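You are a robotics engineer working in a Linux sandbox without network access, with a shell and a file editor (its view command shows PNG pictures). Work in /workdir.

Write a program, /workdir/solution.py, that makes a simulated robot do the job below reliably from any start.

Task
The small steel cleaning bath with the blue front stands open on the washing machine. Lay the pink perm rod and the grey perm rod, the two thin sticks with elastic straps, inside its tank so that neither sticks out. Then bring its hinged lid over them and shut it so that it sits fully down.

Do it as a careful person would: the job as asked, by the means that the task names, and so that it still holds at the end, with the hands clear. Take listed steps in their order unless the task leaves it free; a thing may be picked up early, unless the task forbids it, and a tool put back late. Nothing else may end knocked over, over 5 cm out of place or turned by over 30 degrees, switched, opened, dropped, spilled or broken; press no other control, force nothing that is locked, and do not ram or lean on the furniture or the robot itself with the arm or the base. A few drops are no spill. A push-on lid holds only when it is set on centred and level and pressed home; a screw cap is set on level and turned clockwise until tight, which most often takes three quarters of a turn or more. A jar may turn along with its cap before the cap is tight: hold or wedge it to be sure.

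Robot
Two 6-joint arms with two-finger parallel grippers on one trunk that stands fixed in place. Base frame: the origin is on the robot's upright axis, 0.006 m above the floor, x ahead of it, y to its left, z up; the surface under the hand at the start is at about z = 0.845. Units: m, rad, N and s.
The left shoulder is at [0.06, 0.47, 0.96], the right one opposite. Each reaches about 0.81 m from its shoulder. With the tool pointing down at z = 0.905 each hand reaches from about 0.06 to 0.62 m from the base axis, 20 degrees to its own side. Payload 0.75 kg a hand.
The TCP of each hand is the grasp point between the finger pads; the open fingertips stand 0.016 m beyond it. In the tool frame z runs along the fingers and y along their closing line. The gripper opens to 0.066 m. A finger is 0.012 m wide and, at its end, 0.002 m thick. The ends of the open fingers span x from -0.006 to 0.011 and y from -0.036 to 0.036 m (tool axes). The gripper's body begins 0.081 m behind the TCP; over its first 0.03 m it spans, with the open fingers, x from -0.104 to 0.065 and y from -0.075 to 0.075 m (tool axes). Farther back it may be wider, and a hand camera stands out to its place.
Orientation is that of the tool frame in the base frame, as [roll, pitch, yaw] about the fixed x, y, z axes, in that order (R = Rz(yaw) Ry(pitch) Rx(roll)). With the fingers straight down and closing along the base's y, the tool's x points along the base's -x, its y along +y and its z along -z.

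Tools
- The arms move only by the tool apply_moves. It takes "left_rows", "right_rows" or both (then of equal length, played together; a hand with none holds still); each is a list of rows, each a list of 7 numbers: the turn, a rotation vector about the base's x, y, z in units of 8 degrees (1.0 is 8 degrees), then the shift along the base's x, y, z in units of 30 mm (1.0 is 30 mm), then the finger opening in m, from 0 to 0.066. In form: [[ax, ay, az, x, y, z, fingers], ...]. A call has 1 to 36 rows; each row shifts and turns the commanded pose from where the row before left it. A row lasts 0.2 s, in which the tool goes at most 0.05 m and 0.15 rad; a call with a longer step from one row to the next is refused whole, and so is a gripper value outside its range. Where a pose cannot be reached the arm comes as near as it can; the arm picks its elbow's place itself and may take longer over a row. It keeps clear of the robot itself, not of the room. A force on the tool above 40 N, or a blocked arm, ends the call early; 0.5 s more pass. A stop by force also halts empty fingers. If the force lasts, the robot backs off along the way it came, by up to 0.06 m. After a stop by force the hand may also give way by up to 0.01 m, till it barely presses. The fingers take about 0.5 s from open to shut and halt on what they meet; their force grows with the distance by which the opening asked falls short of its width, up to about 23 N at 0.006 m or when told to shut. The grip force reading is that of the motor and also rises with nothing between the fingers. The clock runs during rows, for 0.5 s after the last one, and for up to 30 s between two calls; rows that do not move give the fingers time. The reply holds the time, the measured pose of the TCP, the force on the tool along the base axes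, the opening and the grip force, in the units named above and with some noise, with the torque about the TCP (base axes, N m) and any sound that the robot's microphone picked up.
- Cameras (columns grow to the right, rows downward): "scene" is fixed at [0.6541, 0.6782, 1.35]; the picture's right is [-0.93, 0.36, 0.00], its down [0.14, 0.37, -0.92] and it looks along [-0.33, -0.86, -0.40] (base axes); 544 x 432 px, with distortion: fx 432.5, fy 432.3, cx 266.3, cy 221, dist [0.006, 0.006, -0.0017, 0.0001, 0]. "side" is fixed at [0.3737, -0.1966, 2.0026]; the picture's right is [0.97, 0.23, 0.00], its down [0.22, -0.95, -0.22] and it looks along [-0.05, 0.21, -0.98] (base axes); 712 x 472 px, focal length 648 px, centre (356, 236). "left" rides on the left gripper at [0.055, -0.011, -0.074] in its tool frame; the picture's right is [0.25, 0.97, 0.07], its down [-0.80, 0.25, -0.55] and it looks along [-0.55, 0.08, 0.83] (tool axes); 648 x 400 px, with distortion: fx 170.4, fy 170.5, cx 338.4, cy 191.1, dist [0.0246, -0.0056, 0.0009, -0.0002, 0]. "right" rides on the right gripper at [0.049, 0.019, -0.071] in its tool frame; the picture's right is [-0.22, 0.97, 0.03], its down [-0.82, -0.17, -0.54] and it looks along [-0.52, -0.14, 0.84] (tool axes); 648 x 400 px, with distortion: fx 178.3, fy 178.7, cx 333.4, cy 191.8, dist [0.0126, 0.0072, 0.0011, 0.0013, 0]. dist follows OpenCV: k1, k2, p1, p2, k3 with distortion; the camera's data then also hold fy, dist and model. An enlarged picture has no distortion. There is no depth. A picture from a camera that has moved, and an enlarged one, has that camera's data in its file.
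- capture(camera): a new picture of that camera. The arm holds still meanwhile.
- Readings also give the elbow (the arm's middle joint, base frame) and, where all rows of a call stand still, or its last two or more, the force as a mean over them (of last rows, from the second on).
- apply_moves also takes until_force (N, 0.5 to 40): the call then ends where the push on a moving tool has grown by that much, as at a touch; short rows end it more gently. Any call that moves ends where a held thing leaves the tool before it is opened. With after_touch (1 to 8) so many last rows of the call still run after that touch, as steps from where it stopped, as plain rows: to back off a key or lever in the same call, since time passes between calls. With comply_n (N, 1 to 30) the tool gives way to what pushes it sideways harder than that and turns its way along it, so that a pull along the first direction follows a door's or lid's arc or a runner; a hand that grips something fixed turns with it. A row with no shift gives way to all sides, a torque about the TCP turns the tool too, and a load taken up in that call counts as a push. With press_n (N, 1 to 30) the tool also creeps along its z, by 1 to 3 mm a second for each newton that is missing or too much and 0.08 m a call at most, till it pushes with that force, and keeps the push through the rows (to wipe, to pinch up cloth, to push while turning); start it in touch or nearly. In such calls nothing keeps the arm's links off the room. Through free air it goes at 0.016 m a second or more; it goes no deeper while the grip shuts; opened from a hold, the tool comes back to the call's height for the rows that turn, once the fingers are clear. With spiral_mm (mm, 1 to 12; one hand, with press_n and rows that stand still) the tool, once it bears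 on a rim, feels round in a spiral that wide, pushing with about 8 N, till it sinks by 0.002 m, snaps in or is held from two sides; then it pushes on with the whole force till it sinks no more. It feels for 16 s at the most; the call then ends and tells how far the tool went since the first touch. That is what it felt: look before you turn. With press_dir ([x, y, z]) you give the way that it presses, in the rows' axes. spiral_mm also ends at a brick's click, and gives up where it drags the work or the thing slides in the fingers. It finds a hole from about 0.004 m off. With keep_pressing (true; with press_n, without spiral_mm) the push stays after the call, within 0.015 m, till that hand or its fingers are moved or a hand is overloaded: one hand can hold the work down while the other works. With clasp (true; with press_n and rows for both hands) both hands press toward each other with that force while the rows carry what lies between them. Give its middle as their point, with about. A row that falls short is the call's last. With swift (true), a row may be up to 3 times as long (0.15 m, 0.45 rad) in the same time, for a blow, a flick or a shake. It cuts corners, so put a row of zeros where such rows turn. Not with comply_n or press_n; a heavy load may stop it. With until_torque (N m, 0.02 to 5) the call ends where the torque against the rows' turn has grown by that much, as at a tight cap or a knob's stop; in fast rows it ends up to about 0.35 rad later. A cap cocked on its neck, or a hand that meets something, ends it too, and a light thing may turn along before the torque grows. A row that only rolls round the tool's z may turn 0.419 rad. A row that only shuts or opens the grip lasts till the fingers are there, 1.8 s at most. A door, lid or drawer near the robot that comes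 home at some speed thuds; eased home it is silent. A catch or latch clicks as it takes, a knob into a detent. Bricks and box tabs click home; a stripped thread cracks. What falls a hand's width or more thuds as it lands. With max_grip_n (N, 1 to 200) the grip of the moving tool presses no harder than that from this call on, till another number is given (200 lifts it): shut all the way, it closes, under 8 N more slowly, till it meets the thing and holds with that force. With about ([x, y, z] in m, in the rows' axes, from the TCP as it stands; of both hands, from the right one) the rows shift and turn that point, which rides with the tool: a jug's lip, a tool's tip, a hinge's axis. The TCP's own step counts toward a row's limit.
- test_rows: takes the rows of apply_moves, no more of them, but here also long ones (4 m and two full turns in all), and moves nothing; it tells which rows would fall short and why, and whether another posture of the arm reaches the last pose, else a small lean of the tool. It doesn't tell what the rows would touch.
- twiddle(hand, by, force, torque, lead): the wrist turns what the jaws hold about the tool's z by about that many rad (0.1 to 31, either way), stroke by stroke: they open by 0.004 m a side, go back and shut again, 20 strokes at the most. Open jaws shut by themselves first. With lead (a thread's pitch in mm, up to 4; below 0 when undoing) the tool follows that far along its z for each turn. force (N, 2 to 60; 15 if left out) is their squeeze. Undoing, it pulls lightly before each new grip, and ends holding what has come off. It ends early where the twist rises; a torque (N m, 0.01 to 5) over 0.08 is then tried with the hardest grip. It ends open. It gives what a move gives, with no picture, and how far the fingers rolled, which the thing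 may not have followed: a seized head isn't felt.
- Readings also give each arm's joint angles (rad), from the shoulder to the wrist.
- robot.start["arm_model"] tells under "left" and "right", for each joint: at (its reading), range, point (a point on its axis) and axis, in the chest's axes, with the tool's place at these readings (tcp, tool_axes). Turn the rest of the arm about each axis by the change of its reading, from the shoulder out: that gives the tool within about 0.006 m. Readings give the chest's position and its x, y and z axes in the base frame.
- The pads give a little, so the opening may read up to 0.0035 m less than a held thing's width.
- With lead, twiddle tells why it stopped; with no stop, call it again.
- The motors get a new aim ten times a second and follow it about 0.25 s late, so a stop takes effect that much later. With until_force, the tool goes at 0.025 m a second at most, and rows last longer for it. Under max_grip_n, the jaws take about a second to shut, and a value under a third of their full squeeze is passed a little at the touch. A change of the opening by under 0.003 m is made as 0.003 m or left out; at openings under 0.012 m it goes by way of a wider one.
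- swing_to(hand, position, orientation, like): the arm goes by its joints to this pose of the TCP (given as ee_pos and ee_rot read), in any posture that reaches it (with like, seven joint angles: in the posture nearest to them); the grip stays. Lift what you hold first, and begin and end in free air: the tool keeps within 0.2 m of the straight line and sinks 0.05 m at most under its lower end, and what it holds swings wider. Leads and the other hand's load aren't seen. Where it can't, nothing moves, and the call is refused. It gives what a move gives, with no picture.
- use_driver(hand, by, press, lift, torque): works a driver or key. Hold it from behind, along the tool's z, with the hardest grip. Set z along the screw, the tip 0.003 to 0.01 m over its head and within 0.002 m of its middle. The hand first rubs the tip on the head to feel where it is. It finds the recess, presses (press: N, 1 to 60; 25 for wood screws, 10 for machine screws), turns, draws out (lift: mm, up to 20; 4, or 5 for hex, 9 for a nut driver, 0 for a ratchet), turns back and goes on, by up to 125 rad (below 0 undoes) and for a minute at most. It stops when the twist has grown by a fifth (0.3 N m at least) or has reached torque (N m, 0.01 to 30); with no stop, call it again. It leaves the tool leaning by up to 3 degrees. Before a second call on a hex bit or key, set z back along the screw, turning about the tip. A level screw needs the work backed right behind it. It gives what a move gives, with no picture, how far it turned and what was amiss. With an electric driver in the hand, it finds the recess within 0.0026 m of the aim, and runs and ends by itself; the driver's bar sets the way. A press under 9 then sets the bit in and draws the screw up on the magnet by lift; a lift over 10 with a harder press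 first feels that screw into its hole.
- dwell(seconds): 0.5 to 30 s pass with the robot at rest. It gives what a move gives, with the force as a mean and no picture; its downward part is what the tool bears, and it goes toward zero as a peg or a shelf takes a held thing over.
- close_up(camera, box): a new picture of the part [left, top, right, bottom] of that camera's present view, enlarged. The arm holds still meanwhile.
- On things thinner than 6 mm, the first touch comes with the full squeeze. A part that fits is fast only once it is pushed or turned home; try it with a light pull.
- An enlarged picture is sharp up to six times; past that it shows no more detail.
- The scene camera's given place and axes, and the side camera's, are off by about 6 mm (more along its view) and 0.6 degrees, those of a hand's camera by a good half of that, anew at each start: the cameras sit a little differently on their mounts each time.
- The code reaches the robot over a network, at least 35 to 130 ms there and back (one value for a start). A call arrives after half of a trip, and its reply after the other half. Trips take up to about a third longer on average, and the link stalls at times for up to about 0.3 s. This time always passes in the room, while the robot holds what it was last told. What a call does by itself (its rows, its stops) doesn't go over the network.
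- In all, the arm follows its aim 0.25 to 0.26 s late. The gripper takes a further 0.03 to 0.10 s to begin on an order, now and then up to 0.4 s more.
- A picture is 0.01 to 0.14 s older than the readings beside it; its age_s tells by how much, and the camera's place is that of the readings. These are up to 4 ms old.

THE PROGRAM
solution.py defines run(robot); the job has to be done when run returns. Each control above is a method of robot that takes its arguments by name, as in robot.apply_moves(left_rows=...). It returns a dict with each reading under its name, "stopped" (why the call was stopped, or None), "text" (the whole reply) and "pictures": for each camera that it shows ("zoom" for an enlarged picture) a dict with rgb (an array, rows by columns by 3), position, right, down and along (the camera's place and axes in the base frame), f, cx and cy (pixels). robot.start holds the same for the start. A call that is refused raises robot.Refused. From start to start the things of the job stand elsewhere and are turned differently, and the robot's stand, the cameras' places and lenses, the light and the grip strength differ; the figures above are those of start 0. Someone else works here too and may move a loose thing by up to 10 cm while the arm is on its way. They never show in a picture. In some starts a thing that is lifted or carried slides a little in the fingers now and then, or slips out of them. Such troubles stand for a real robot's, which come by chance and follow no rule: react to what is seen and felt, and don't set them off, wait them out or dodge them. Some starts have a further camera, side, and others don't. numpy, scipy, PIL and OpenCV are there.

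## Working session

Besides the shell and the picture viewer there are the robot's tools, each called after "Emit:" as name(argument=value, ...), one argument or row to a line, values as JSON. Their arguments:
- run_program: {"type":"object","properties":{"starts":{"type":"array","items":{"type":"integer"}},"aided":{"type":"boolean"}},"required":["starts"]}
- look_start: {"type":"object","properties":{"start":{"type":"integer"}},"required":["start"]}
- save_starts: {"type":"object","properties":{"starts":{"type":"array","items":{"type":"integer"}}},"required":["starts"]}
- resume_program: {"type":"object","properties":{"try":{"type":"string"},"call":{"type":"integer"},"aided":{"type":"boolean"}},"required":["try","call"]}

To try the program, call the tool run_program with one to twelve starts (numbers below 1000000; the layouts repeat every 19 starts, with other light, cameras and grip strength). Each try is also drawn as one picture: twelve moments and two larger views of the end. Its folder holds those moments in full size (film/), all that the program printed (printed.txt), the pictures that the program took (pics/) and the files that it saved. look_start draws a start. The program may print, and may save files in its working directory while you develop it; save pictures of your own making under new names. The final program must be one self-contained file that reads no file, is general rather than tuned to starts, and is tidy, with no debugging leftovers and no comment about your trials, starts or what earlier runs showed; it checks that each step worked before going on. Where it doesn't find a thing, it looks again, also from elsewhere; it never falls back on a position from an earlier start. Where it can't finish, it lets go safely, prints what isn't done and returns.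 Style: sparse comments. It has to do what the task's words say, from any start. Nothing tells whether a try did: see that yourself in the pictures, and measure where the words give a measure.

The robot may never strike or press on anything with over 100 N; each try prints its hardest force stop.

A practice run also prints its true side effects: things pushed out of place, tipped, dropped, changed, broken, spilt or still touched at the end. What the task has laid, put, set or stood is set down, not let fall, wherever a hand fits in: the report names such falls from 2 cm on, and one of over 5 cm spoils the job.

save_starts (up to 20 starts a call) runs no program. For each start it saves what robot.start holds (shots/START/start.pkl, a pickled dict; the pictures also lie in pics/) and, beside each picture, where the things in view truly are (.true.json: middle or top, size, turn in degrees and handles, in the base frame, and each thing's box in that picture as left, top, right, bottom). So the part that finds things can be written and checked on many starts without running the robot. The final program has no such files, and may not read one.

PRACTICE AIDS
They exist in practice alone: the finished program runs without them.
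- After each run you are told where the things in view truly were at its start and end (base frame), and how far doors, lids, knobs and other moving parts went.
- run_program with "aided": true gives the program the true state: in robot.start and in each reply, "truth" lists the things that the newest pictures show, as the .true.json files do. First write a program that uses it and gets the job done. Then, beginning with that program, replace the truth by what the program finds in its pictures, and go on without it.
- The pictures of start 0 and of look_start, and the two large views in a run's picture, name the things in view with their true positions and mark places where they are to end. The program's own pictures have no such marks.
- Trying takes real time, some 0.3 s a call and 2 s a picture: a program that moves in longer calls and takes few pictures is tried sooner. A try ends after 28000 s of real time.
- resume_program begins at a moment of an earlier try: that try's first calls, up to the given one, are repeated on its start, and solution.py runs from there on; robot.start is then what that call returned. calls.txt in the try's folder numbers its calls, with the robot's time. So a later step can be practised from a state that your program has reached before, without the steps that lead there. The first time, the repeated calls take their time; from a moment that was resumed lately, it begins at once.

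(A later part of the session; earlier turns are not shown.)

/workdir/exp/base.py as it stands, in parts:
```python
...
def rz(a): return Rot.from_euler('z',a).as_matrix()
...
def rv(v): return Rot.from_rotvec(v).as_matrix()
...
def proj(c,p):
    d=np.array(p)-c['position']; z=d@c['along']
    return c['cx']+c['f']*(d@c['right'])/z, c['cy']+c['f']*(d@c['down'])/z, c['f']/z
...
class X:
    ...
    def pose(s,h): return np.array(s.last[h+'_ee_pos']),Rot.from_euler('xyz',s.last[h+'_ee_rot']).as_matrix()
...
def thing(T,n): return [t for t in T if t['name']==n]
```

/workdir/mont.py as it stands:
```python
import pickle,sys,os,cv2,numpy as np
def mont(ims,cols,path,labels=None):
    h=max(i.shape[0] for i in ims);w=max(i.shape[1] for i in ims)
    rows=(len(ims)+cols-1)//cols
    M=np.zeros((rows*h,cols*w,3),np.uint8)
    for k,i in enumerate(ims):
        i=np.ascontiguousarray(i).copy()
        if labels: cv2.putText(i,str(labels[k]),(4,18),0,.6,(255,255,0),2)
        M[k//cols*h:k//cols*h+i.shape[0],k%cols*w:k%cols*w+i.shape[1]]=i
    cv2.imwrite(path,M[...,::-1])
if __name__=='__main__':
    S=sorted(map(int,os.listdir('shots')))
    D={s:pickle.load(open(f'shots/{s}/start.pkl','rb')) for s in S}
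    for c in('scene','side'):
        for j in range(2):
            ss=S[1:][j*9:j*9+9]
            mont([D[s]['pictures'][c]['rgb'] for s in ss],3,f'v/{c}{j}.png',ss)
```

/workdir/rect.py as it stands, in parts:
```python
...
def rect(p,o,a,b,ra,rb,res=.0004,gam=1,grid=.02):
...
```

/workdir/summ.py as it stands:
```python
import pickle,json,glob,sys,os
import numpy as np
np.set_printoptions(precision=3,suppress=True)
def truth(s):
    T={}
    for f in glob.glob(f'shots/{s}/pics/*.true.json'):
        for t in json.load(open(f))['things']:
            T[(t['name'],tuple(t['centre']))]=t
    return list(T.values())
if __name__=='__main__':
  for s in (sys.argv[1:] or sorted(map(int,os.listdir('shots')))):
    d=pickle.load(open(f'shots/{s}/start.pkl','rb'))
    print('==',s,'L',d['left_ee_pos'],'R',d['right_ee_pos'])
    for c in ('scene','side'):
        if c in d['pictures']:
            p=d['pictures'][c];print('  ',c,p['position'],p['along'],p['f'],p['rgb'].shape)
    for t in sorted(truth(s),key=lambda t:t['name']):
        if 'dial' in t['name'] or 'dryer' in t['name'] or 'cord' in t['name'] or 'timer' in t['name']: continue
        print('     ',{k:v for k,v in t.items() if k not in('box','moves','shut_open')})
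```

Emit:
run_program(
  starts=[10,13,18],
  aided=true,
)

```text
start 10: the program ran to its end; ended at 26 s after 27 calls; force stops 0; side effects: none; picture: runs/004_start10/film.png
truly, at the start (base frame, m): perm rod middle [0.646, 0.201, 0.859], turned -83.0 degrees; ultrasonic bath middle [0.455, 0.004, 0.912], turned 3.0 degrees; perm rod middle [0.645, -0.245, 0.859], turned -31.0 degrees; ultrasonic bath lid middle [0.452, 0.073, 1.049], turned to 93.3 degrees (shut 0.0, open 100.0); tumble dryer water tank middle [0.383, -0.442, 0.77], slid to 0.0 (shut 0.0, open 0.2); tumble dryer program dial middle [0.284, -0.617, 0.778], turned to -0.0 degrees (shut 0.0, open 315.0)
truly, at the end (base frame, m): perm rod middle [0.646, 0.201, 0.859], turned -83.0 degrees; ultrasonic bath middle [0.455, 0.004, 0.912], turned 3.0 degrees; perm rod middle [0.645, -0.245, 0.859], turned -31.0 degrees; ultrasonic bath lid middle [0.455, 0.0, 0.978], turned to -0.0 degrees (shut 0.0, open 100.0); ultrasonic bath timer middle [0.508, -0.07, 0.906], turned to 0.0 degrees (shut 0.0, open 240.0); ultrasonic bath cord middle [0.517, 0.142, 0.908]; ultrasonic bath plug middle [0.551, 0.129, 0.87], turned -99.0 degrees; washer program dial middle [0.362, 0.018, 0.778], turned to -0.0 degrees (shut 0.0, open 315.0); washer power button middle [0.356, -0.137, 0.762], slid to -0.0 (shut 0.0, open 0.002); washer start button middle [0.347, -0.241, 0.762], slid to -0.0 (shut 0.0, open 0.002); washer soap drawer middle [0.47, 0.19, 0.771], slid to 0.0 (shut 0.0, open 0.2)
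truly, parts that move: ultrasonic bath lid turns from 0 (shut) to 100 (open) degrees: 93.3 at the start, -0 to 93.3 on the way, -0 at the end; tumble dryer water tank slides from 0 (shut) to 200 (open) mm: 0 at the start, 0 to 0 on the way, 0 at the end; tumble dryer program dial turns from 0 (shut) to 315 (open) degrees: -0 at the start, -0 to -0 on the way, -0 at the end; ultrasonic bath timer turns from 0 (shut) to 240 (open) degrees: 0 at the start, 0 to 0 on the way, 0 at the end; washer program dial turns from 0 (shut) to 315 (open) degrees: -0 at the start, -0 to -0 on the way, -0 at the end; washer soap drawer slides from 0 (shut) to 200 (open) mm: 0 at the start, 0 to 0 on the way, 0 at the end; washer power button slides from 0 (shut) to 2 (open) mm: -0 at the start, -0 to -0 on the way, -0 at the end; washer start button slides from 0 (shut) to 2 (open) mm: -0 at the start, -0 to -0 on the way, -0 at the end

start 13: the program ran to its end; ended at 25 s after 27 calls; force stops 0; side effects: none; picture: runs/004_start13/film.png
truly, at the start (base frame, m): perm rod middle [0.598, 0.172, 0.865], turned -78.0 degrees; ultrasonic bath middle [0.457, 0.016, 0.919], turned 8.0 degrees; perm rod middle [0.394, -0.156, 0.865], turned 95.0 degrees; ultrasonic bath lid middle [0.447, 0.089, 1.055], turned to 96.9 degrees (shut 0.0, open 100.0); tumble dryer program dial middle [0.208, -0.545, 0.784], turned to -0.0 degrees (shut 0.0, open 315.0); tumble dryer water tank middle [0.312, -0.373, 0.776], slid to 0.0 (shut 0.0, open 0.2)
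truly, at the end (base frame, m): perm rod middle [0.598, 0.172, 0.865], turned -78.0 degrees; ultrasonic bath middle [0.457, 0.016, 0.919], turned 8.0 degrees; perm rod middle [0.394, -0.156, 0.865], turned 95.0 degrees; ultrasonic bath lid middle [0.458, 0.012, 0.984], turned to -0.0 degrees (shut 0.0, open 100.0); ultrasonic bath timer middle [0.517, -0.052, 0.913], turned to 0.0 degrees (shut 0.0, open 240.0); ultrasonic bath cord middle [0.585, 0.011, 0.875]; washer program dial middle [0.304, 0.088, 0.784], turned to -0.0 degrees (shut 0.0, open 315.0); washer power button middle [0.294, -0.067, 0.768], slid to -0.0 (shut 0.0, open 0.002); ultrasonic bath plug middle [0.683, -0.112, 0.877], turned -93.0 degrees; washer soap drawer middle [0.417, 0.256, 0.777], slid to 0.0 (shut 0.0, open 0.2); mug middle [0.76, 0.168, 0.905], turned 17.0 degrees
truly, parts that move: ultrasonic bath lid turns from 0 (shut) to 100 (open) degrees: 96.9 at the start, -0 to 96.9 on the way, -0 at the end; tumble dryer program dial turns from 0 (shut) to 315 (open) degrees: -0 at the start, -0 to -0 on the way, -0 at the end; tumble dryer water tank slides from 0 (shut) to 200 (open) mm: 0 at the start, 0 to 0 on the way, 0 at the end; ultrasonic bath timer turns from 0 (shut) to 240 (open) degrees: 0 at the start, 0 to 0 on the way, 0 at the end; washer program dial turns from 0 (shut) to 315 (open) degrees: -0 at the start, -0 to -0 on the way, -0 at the end; washer soap drawer slides from 0 (shut) to 200 (open) mm: 0 at the start, 0 to 0 on the way, 0 at the end; washer power button slides from 0 (shut) to 2 (open) mm: -0 at the start, -0 to -0 on the way, -0 at the end

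start 18: the program ran to its end; ended at 26 s after 27 calls; force stops 0; side effects: none; picture: runs/004_start18/film.png
truly, at the start (base frame, m): perm rod middle [0.522, 0.178, 0.859], turned -100.0 degrees; ultrasonic bath middle [0.367, 0.087, 0.912], turned 14.0 degrees; perm rod middle [0.368, -0.129, 0.859], turned -1.0 degrees; ultrasonic bath lid middle [0.35, 0.159, 1.049], turned to 97.4 degrees (shut 0.0, open 100.0); ultrasonic bath cord middle [0.41, 0.216, 0.892]; ultrasonic bath timer middle [0.434, 0.025, 0.906], turned to 0.0 degrees (shut 0.0, open 240.0); ultrasonic bath plug middle [0.479, 0.18, 0.87], turned -93.0 degrees; tumble dryer water tank middle [0.321, -0.417, 0.77], slid to 0.0 (shut 0.0, open 0.2); tumble dryer program dial middle [0.245, -0.603, 0.778], turned to -0.0 degrees (shut 0.0, open 315.0); washer soap drawer middle [0.329, 0.221, 0.771], slid to 0.0 (shut 0.0, open 0.2); washer program dial middle [0.244, 0.037, 0.778], turned to -0.0 degrees (shut 0.0, open 315.0)
truly, at the end (base frame, m): perm rod middle [0.522, 0.178, 0.859], turned -100.0 degrees; ultrasonic bath middle [0.367, 0.087, 0.912], turned 14.0 degrees; perm rod middle [0.368, -0.129, 0.859], turned -1.0 degrees; ultrasonic bath lid middle [0.368, 0.084, 0.978], turned to -0.0 degrees (shut 0.0, open 100.0); ultrasonic bath timer middle [0.434, 0.025, 0.906], turned to 0.0 degrees (shut 0.0, open 240.0); ultrasonic bath cord middle [0.41, 0.216, 0.892]; ultrasonic bath plug middle [0.479, 0.18, 0.87], turned -93.0 degrees; washer program dial middle [0.244, 0.037, 0.778], turned to -0.0 degrees (shut 0.0, open 315.0); washer soap drawer middle [0.329, 0.221, 0.771], slid to 0.0 (shut 0.0, open 0.2); washer start button middle [0.26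, -0.222, 0.762], slid to -0.0 (shut 0.0, open 0.002)
truly, parts that move: ultrasonic bath lid turns from 0 (shut) to 100 (open) degrees: 97.4 at the start, -0 to 97.4 on the way, -0 at the end; ultrasonic bath timer turns from 0 (shut) to 240 (open) degrees: 0 at the start, 0 to 0 on the way, 0 at the end; tumble dryer water tank slides from 0 (shut) to 200 (open) mm: 0 at the start, 0 to 0 on the way, 0 at the end; tumble dryer program dial turns from 0 (shut) to 315 (open) degrees: -0 at the start, -0 to -0 on the way, -0 at the end; washer soap drawer slides from 0 (shut) to 200 (open) mm: 0 at the start, 0 to 0 on the way, 0 at the end; washer program dial turns from 0 (shut) to 315 (open) degrees: -0 at the start, -0 to -0 on the way, -0 at the end; washer start button slides from 0 (shut) to 2 (open) mm: -0 at the start, -0 to -0 on the way, -0 at the end
```

```bash
cd /workdir; for d in $(ls -d runs/* | tail -3); do echo $d; cat $d/log.txt | sed 's/deg.*F \[/F [/; s/ p \[[^]]*\]//' | cut -c1-200| grep -v '^     lid'; done; grep '^     lid' $d/log.txt | head -5
```

```text
runs/004_start10
 1.1 err mm [ 2.3 -0.1 -0.5] F [10.3, -0.3, 11.1] g 0.0661 0.1  
 3.5 err mm [-1.3 -0.8 -0.7] F [-5.2, -8.1, -20.9] g 0.0661 0.0  
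pre 6.9 err mm [-1.2  4.1 -6.1] F [-9.7, 9.8, -11.0] g 0.0 21.5  
pre 8.3 err mm [ 2.  -0.  -4.2] F [5.7, -7.7, 6.0] g 0.0 22.1  
a100 9.7 err mm [-0.8  2.8 -4.7] F [-9.6, 12.3, -8.5] g 0.0 22.1  
a90 11.0 err mm [-0.   4.  -4.7] F [-9.8, 14.6, -8.4] g 0.0 21.8  
a80 12.2 err mm [-0.3  3.9 -5.1] F [-9.1, 15.2, -8.6] g 0.0 22.0  
a70 13.5 err mm [-0.   3.1 -4.3] F [-9.2, 16.5, -8.5] g 0.0 22.0  
  *  lid [71.7] [([0.455, 0.004, 0.912], 3.0, 0)]
a60 14.9 err mm [-0.2  4.  -5.3] F [-9.8, 14.2, -5.9] g 0.0 22.2  
a50 16.1 err mm [-0.6  4.  -5.8] F [-9.4, 16.4, -5.1] g 0.0 22.6  
a40 17.4 err mm [-1.2  4.7 -6.2] F [-9.2, 16.2, -4.0] g 0.0 21.8  
  *  lid [40.7] [([0.455, 0.004, 0.912], 3.0, 0)]
a30 18.7 err mm [-1.4  4.4 -6.2] F [-8.9, 17.1, -5.0] g 0.0 22.3  
a20 20.0 err mm [-0.7  3.4 -4. ] F [-5.6, 10.2, 0.4] g 0.0 22.3  
  *  lid [18.6] [([0.455, 0.004, 0.912], 3.0, 0)]
a10 21.4 err mm [0.9 0.8 1.4] F [3.6, -3.9, 7.0] g 0.0 22.1  
a5 22.4 err mm [0.5 1.4 0.8] F [3.5, -4.3, 7.4] g 0.0 22.9  
  *  lid [4.5] [([0.455, 0.004, 0.912], 3.0, 0)]
a0 23.6 err mm [0.7 0.7 2.2] F [3.4, -3.3, 7.9] g 0.0 22.0  {'heard': 'thud'}
a-3 24.4 err mm [ 1.3 -0.2  7.9] F [4.4, -6.7, 9.6] g 0.0 22.6  
  *  lid [-0.0] [([0.455, 0.004, 0.912], 3.0, 0)]
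up 26.2 err mm [  2.4  -2.2 -27.7] F [-2.0, 2.8, -9.6] g 0.0 22.5  
runs/004_start13
 1.0 err mm [ 2.3  0.2 -0.5] F [10.3, 0.5, 9.7] g 0.0659 0.0  
 3.4 err mm [-0.8 -1.3 -0.8] F [-5.0, -7.8, -19.7] g 0.0659 0.0  
pre 6.5 err mm [-2.5  3.9 -5.9] F [-10.1, 10.8, -11.2] g 0.0 21.8  
pre 7.9 err mm [ 1.3 -1.7 -9.3] F [9.3, -11.2, 5.5] g 0.0 21.7  
a100 9.3 err mm [-1.2  2.8 -4.5] F [-9.6, 12.5, -8.7] g 0.0 21.8  
a90 10.5 err mm [ 0.2  4.1 -4.8] F [-9.1, 14.4, -8.6] g 0.0 22.5  
a80 11.7 err mm [-0.   3.5 -4.8] F [-8.4, 15.3, -8.8] g 0.0 21.8  
a70 12.8 err mm [ 0.1  3.5 -4.8] F [-10.1, 15.9, -8.0] g 0.0 21.8  
  *  lid [70.2] [([0.457, 0.016, 0.919], 8.0, 0)]
a60 14.1 err mm [-0.1  4.4 -5.8] F [-9.5, 15.1, -5.5] g 0.0 21.9  
a50 15.3 err mm [-1.   4.  -6.3] F [-9.6, 16.5, -5.1] g 0.0 21.8  
a40 16.5 err mm [-0.8  4.4 -6.2] F [-10.3, 17.3, -5.0] g 0.0 21.6  
  *  lid [37.7] [([0.457, 0.016, 0.919], 8.0, 0)]
a30 17.8 err mm [-0.8  5.1 -6.6] F [-8.9, 17.1, -3.1] g 0.0 21.2  
a20 18.9 err mm [-0.5  4.1 -4.7] F [-6.8, 12.6, -1.2] g 0.0 21.9  
  *  lid [14.9] [([0.457, 0.016, 0.919], 8.0, 0)]
a10 20.2 err mm [0.9 1.4 0.3] F [3.0, -2.8, 6.4] g 0.0 21.9  
a5 21.2 err mm [1.3 1.4 0.3] F [3.1, -2.4, 8.3] g 0.0 22.1  
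  *  lid [0.7] [([0.457, 0.016, 0.919], 8.0, 0)]
a0 22.3 err mm [ 1.9 -0.1  8.4] F [3.5, -3.9, 11.4] g 0.0 21.7  
a-3 23.0 err mm [ 2.6 -1.4 14.2] F [5.6, -6.7, 15.1] g 0.0 21.5  
  *  lid [-0.0] [([0.457, 0.016, 0.919], 8.0, 0)]
up 24.7 err mm [  2.2  -0.3 -20.9] F [-6.6, 10.1, -10.1] g 0.0 21.7  
runs/004_start18
 1.1 err mm [ 2.4 -0.1 -1.2] F [10.4, 1.6, 9.3] g 0.066 0.0  
 3.7 err mm [ 0.8  0.5 -1.3] F [-4.5, -7.1, -17.8] g 0.066 0.2  
pre 6.7 err mm [ 1.5 -1.2 -2.4] F [6.0, -9.2, 11.3] g 0.0 19.1  
pre 8.1 err mm [ 0.1  0.5 -3. ] F [8.8, -8.5, 6.9] g 0.0 19.2  
a100 9.6 err mm [-2.1  4.7 -0.3] F [-4.1, 8.6, -8.3] g 0.0 19.2  
a90 10.9 err mm [-2.2  6.6 -2.7] F [-4.2, 10.6, -7.3] g 0.0 18.5  
a80 12.1 err mm [-2.9  6.2 -2.8] F [-5.7, 11.1, -5.1] g 0.0 19.1  
a70 13.4 err mm [-3.7  5.7 -1.7] F [-5.7, 12.3, -4.8] g 0.0 19.8  
  *  lid [70.8] [([0.367, 0.087, 0.912], 14.0, 0)]
a60 14.8 err mm [-3.2  6.3 -2.4] F [-6.0, 11.3, -4.1] g 0.0 18.9  
a50 16.1 err mm [-3.   6.4 -2.5] F [-5.6, 12.3, -3.8] g 0.0 18.5  
a40 17.3 err mm [-1.6  5.9 -1.9] F [-6.3, 12.4, -3.3] g 0.0 19.4  
  *  lid [40.6] [([0.367, 0.087, 0.912], 14.0, 0)]
a30 18.7 err mm [-1.4  6.  -0. ] F [-3.4, 10.3, 0.1] g 0.0 19.2  
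a20 19.9 err mm [0.3 3.7 4.6] F [1.6, -1.0, 7.1] g 0.0 18.9  
  *  lid [21.8] [([0.367, 0.087, 0.912], 14.0, 0)]
a10 21.4 err mm [-0.6  3.4  4.5] F [1.4, -1.4, 6.5] g 0.0 19.0  
a5 22.4 err mm [-0.4  2.5  4.2] F [1.5, -1.3, 7.2] g 0.0 18.9  
  *  lid [6.1] [([0.367, 0.087, 0.912], 14.0, 0)]
a0 23.6 err mm [-1.2  3.2  4.9] F [1.2, -1.9, 7.7] g 0.0 19.5  
a-3 24.4 err mm [-0.   2.1  8. ] F [1.1, -2.9, 9.1] g 0.0 19.5  
  *  lid [-0.0] [([0.367, 0.087, 0.912], 14.0, 0)]
up 26.3 err mm [ -0.3  -0.8 -19. ] F [-0.1, -0.9, -9.3] g 0.0 19.3  
     lid [97.4] [([0.367, 0.087, 0.912], 14.0, 0)]
     lid [90.7] [([0.367, 0.087, 0.912], 14.0, 0)]
     lid [80.7] [([0.367, 0.087, 0.912], 14.0, 0)]
     lid [70.8] [([0.367, 0.087, 0.912], 14.0, 0)]
     lid [61.2] [([0.367, 0.087, 0.912], 14.0, 0)]
```

```bash
cd /workdir
cat > meas.py <<'E'
from rect import *
import glob
ims=[]
for d,i in(('004_start10',1),('004_start13',2),('004_start18',1),('004_start18',2),('004_start10',3),('004_start10',4)):
    p=pickle.load(open(f'runs/{d}/p{i:03d}.pkl','rb')); b=thing(p['truth'],'ultrasonic bath')[0]
    o=np.array(b['centre'])-[0,0,.061];B=rz(np.radians(b['yaw']))
    im=p['rgb'].copy()
    for x in(-.1,.1):
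        for y in(-.066,.066):
            for z in(0,.122):
                u,v,_=proj(p,o+B@[x,y,z]); cv2.circle(im,(int(u),int(v)),2,(255,0,0),-1)
    ims.append(im)
mont(ims,3,'v/a.png')
E
python3 meas.py
```

```text
(no output)
```

View /workdir/v/a.png

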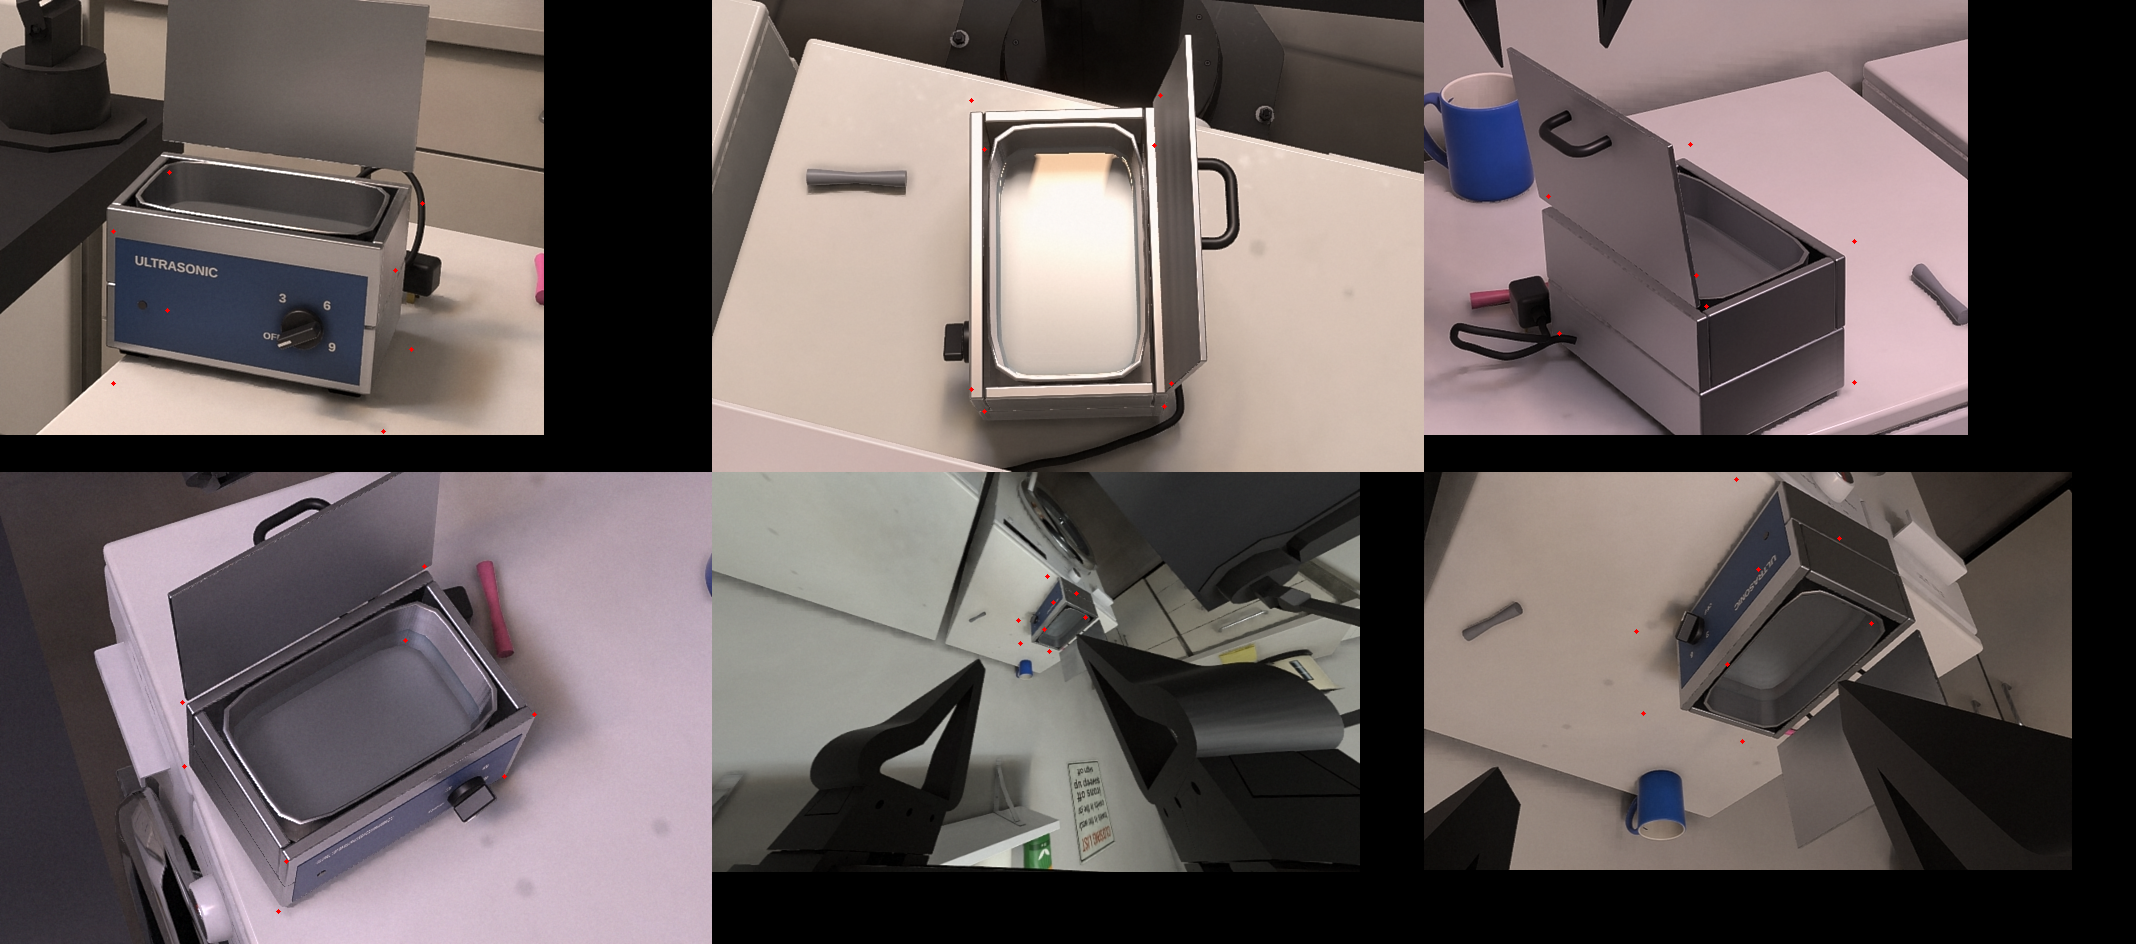

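```bash
cd /workdir; cat > meas.py <<'E'
from rect import *
from scipy.optimize import least_squares
def load(d,i,px):
    p=pickle.load(open(f'runs/{d}/p{i:03d}.pkl','rb')); b=thing(p['truth'],'ultrasonic bath')[0]
    o=np.array(b['centre'])-[0,0,.061];B=rz(np.radians(b['yaw']))
    C=np.array([[x,y,.122] for x in(-.1,.1) for y in(-.066,.066)])@B.T+o
    def cam(x):
        R=rv(x[:3]); return dict(p,position=p['position']+x[3:],**{k:R@p[k] for k in('right','down','along')})
    U=np.array(proj(p,C)[:2]).T; px=np.array(px)+.5; px=px[[np.argmin(np.linalg.norm(px-px.mean(0)-(u-U.mean(0)),axis=1)) for u in U]]
    r=least_squares(lambda x:np.r_[(np.array(proj(cam(x),C)[:2]).T-px).ravel(),x/.01],np.zeros(6)); print(r.fun)
    return cam(r.x),o,B,np.radians(thing(p['truth'],'ultrasonic bath lid')[0]['now'])
ims=[]
k=dict(res=.00035,grid=.02)
p,o,B,a=load('004_start10',1,[(107,208),(383,243),(163,153),(410,184)])
ims.append(rect(p,o+B@[0,-.066,0],B[:,0],-B[:,2],(-.12,.12),(-.15,.02),gam=.7,**k))
ims.append(rect(p,o+B@[0,.066,.128],B[:,0],-B@[0,-np.cos(a),np.sin(a)],(-.12,.12),(-.15,.02),**k))
p,o,B,a=load('004_start18',2,[(187,234),(281,394),(535,240),(428,98)])
ims.append(rect(p,o+B@[0,0,.122],B[:,0],-B[:,1],(-.12,.12),(-.085,.085),**k))
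ims.append(rect(p,o+B@[0,.066,.128],B[:,0],-B@[0,-np.cos(a),np.sin(a)],(-.12,.12),(-.15,.02),**k))
p,o,B,a=load('004_start18',1,[(121,210),(276,321),(419,256),(259,158)])
ims.append(rect(p,o+B@[0,.066,.128],B[:,0],-B@[0,-np.cos(a),np.sin(a)],(-.12,.12),(-.15,.02),**k))
p,o,B,a=load('004_start13',2,[(258,112),(258,399),(453,395),(441,107)])
ims.append(rect(p,o+B@[0,0,.122],B[:,0],-B[:,1],(-.12,.12),(-.085,.085),**k))
mont(ims,3,'v/a.png')
E
python3 meas.py
```

```text
[ 0.1254 -0.2374 -0.5336  0.1138 -0.1987  1.6234  0.5987 -1.5353  0.4784 -0.1142 -0.2887  1.0101 -2.2314 -1.2387]
[ 4.7776 -2.5361 -3.7603 -0.6711  0.4257  4.2557 -1.5627 -1.0401  0.2754  1.8072  0.6277  1.9696 -0.3249  0.6335]
[ 1.6271 -0.1645 -0.8448 -0.6149  0.5815  0.4346 -1.2982  0.336  -0.454   0.3418 -0.2159 -1.4788  0.6187  2.372 ]
[-1.5721  0.7637  2.0174  1.0285 -1.7816 -0.1903  1.3765 -1.5691  0.1142 -0.1503 -0.1306 -0.639   0.0823  1.5225]
```

View /workdir/v/a.png

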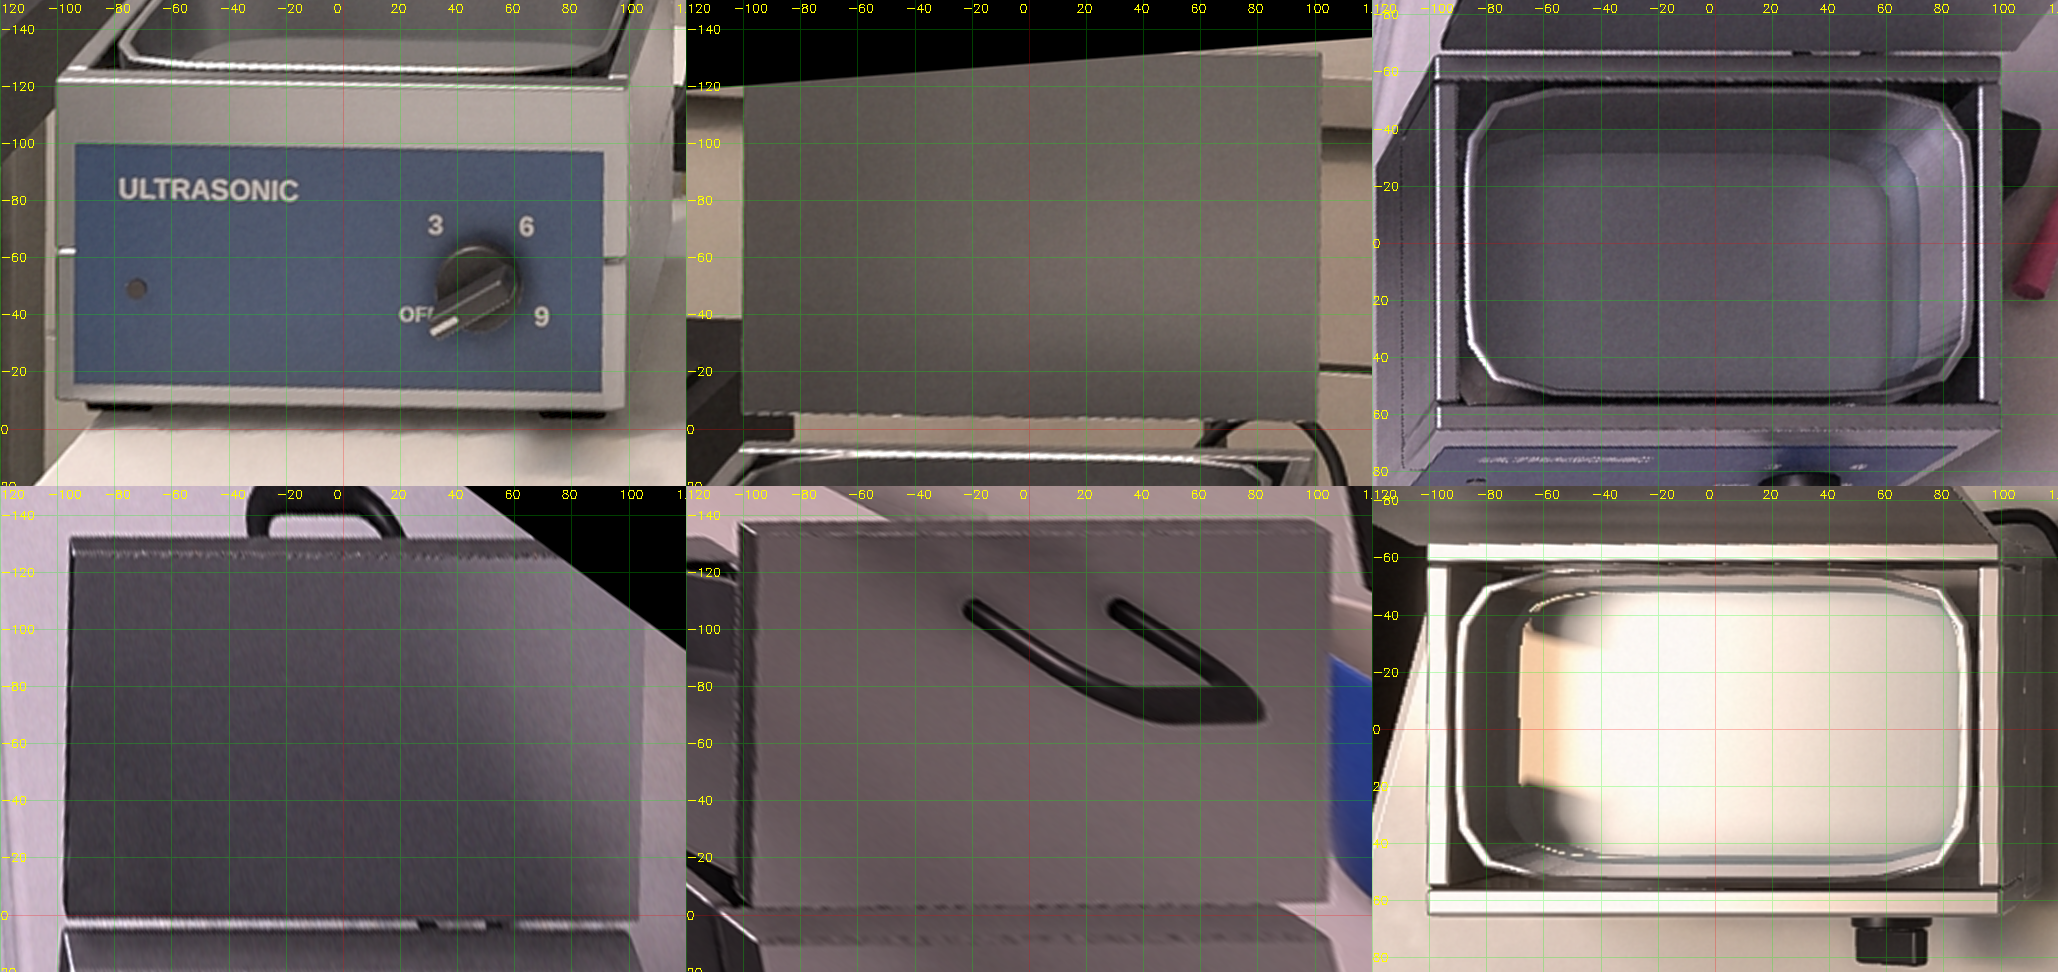

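Emit:
save_starts(
  starts=[20,21,22,23,24,25,26,27,28,29,30,31,32,33,34,35,36,37,38,55],
)

```text
shots/20: start.pkl, pics/000_scene.true.json, pics/000_right.true.json, pics/000_left.true.json, pics/000_side.true.json
shots/21: start.pkl, pics/000_scene.true.json, pics/000_right.true.json, pics/000_left.true.json, pics/000_side.true.json
shots/22: start.pkl, pics/000_scene.true.json, pics/000_right.true.json, pics/000_left.true.json, pics/000_side.true.json
shots/23: start.pkl, pics/000_scene.true.json, pics/000_right.true.json, pics/000_left.true.json, pics/000_side.true.json
shots/24: start.pkl, pics/000_scene.true.json, pics/000_right.true.json, pics/000_left.true.json, pics/000_side.true.json
shots/25: start.pkl, pics/000_scene.true.json, pics/000_right.true.json, pics/000_left.true.json, pics/000_side.true.json
shots/26: start.pkl, pics/000_scene.true.json, pics/000_right.true.json, pics/000_left.true.json, pics/000_side.true.json
shots/27: start.pkl, pics/000_scene.true.json, pics/000_right.true.json, pics/000_left.true.json, pics/000_side.true.json
shots/28: start.pkl, pics/000_scene.true.json, pics/000_right.true.json, pics/000_left.true.json, pics/000_side.true.json
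shots/29: start.pkl, pics/000_scene.true.json, pics/000_right.true.json, pics/000_left.true.json, pics/000_side.true.json
shots/30: start.pkl, pics/000_scene.true.json, pics/000_right.true.json, pics/000_left.true.json, pics/000_side.true.json
shots/31: start.pkl, pics/000_scene.true.json, pics/000_right.true.json, pics/000_left.true.json, pics/000_side.true.json
shots/32: start.pkl, pics/000_scene.true.json, pics/000_right.true.json, pics/000_left.true.json, pics/000_side.true.json
shots/33: start.pkl, pics/000_scene.true.json, pics/000_right.true.json, pics/000_left.true.json, pics/000_side.true.json
shots/34: start.pkl, pics/000_scene.true.json, pics/000_right.true.json, pics/000_left.true.json, pics/000_side.true.json
shots/35: start.pkl, pics/000_scene.true.json, pics/000_right.true.json, pics/000_left.true.json, pics/000_side.true.json
start 36: the simulator could not run this start; take another
shots/37: start.pkl, pics/000_scene.true.json, pics/000_right.true.json, pics/000_left.true.json, pics/000_side.true.json
shots/38: start.pkl, pics/000_scene.true.json, pics/000_right.true.json, pics/000_left.true.json, pics/000_side.true.json
start 55: the simulator could not run this start; take another
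```

Emit:
save_starts(
  starts=[500001,500002,500003,500004,500005,500006,500007,500008,500009,500010,500011,500012,500013,500014,500015,500016,500017,500018,500019,500020],
)

```text
shots/500001: start.pkl, pics/000_scene.true.json, pics/000_right.true.json, pics/000_left.true.json, pics/000_side.true.json
start 500002: the simulator could not run this start; take another
shots/500003: start.pkl, pics/000_scene.true.json, pics/000_right.true.json, pics/000_left.true.json, pics/000_side.true.json
shots/500004: start.pkl, pics/000_scene.true.json, pics/000_right.true.json, pics/000_left.true.json, pics/000_side.true.json
shots/500005: start.pkl, pics/000_scene.true.json, pics/000_right.true.json, pics/000_left.true.json, pics/000_side.true.json
shots/500006: start.pkl, pics/000_scene.true.json, pics/000_right.true.json, pics/000_left.true.json, pics/000_side.true.json
shots/500007: start.pkl, pics/000_scene.true.json, pics/000_right.true.json, pics/000_left.true.json, pics/000_side.true.json
shots/500008: start.pkl, pics/000_scene.true.json, pics/000_right.true.json, pics/000_left.true.json, pics/000_side.true.json
shots/500009: start.pkl, pics/000_scene.true.json, pics/000_right.true.json, pics/000_left.true.json, pics/000_side.true.json
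shots/500010: start.pkl, pics/000_scene.true.json, pics/000_right.true.json, pics/000_left.true.json, pics/000_side.true.json
shots/500011: start.pkl, pics/000_scene.true.json, pics/000_right.true.json, pics/000_left.true.json, pics/000_side.true.json
shots/500012: start.pkl, pics/000_scene.true.json, pics/000_right.true.json, pics/000_left.true.json, pics/000_side.true.json
shots/500013: start.pkl, pics/000_scene.true.json, pics/000_right.true.json, pics/000_left.true.json, pics/000_side.true.json
shots/500014: start.pkl, pics/000_scene.true.json, pics/000_right.true.json, pics/000_left.true.json, pics/000_side.true.json
shots/500015: start.pkl, pics/000_scene.true.json, pics/000_right.true.json, pics/000_left.true.json, pics/000_side.true.json
shots/500016: start.pkl, pics/000_scene.true.json, pics/000_right.true.json, pics/000_left.true.json, pics/000_side.true.json
shots/500017: start.pkl, pics/000_scene.true.json, pics/000_right.true.json, pics/000_left.true.json, pics/000_side.true.json
shots/500018: start.pkl, pics/000_scene.true.json, pics/000_right.true.json, pics/000_left.true.json, pics/000_side.true.json
shots/500019: start.pkl, pics/000_scene.true.json, pics/000_right.true.json, pics/000_left.true.json, pics/000_side.true.json
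shots/500020: start.pkl, pics/000_scene.true.json, pics/000_right.true.json, pics/000_left.true.json, pics/000_side.true.json
```

```bash
cd /workdir
python3 -c "
from summ import *
for s in sorted(map(int,os.listdir('shots')),key=lambda s:(s%19,s)):
    d=pickle.load(open(f'shots/{s}/start.pkl','rb'));T=truth(s)
    if s%19 in(1,8,17,18) or 'side' not in d['pictures']: print(s%19,s,'side' in d['pictures'],[(t['centre'],t['yaw'],t['size']) for t in T if t['name'] in('ultrasonic bath','perm rod','mug')],[t['now'] for t in T if 'lid' in t['name']])
"
```

```text
1 1 True [([0.479, -0.167, 0.854], 180.0, [0.076, 0.012, 0.015]), ([0.385, 0.02, 0.908], -83.0, [0.2, 0.132, 0.122]), ([0.532, 0.329, 0.854], -101.0, [0.076, 0.012, 0.015])] [94.4]
1 20 True [([0.479, -0.167, 0.854], 180.0, [0.076, 0.012, 0.015]), ([0.385, 0.02, 0.908], -83.0, [0.2, 0.132, 0.122]), ([0.532, 0.329, 0.854], -101.0, [0.076, 0.012, 0.015])] [94.4]
1 500005 True [([0.479, -0.167, 0.854], 180.0, [0.076, 0.012, 0.015]), ([0.385, 0.02, 0.908], -83.0, [0.2, 0.132, 0.122]), ([0.532, 0.329, 0.854], -101.0, [0.076, 0.012, 0.015])] [94.4]
8 8 True [([0.565, -0.19, 0.848], 120.0, [0.076, 0.012, 0.014]), ([0.518, 0.035, 0.902], -119.0, [0.2, 0.132, 0.122]), ([0.476, 0.24, 0.848], 140.0, [0.076, 0.012, 0.014])] [100.0]
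8 27 True [([0.565, -0.19, 0.848], 120.0, [0.076, 0.012, 0.014]), ([0.518, 0.035, 0.902], -119.0, [0.2, 0.132, 0.122]), ([0.476, 0.24, 0.848], 140.0, [0.076, 0.012, 0.014])] [100.0]
8 500012 True [([0.565, -0.19, 0.848], 120.0, [0.076, 0.012, 0.014]), ([0.518, 0.035, 0.902], -119.0, [0.2, 0.132, 0.122]), ([0.476, 0.24, 0.848], 140.0, [0.076, 0.012, 0.014])] [100.0]
18 18 True [([0.522, 0.178, 0.859], -100.0, [0.078, 0.013, 0.015]), ([0.367, 0.087, 0.912], 14.0, [0.2, 0.132, 0.122]), ([0.368, -0.129, 0.859], -1.0, [0.078, 0.013, 0.015])] [97.4]
18 37 True [([0.522, 0.178, 0.859], -100.0, [0.078, 0.013, 0.015]), ([0.367, 0.087, 0.912], 14.0, [0.2, 0.132, 0.122]), ([0.368, -0.129, 0.859], -1.0, [0.078, 0.013, 0.015])] [97.4]
18 500003 True [([0.522, 0.178, 0.859], -100.0, [0.078, 0.013, 0.015]), ([0.367, 0.087, 0.912], 14.0, [0.2, 0.132, 0.122]), ([0.368, -0.129, 0.859], -1.0, [0.078, 0.013, 0.015])] [97.4]
```

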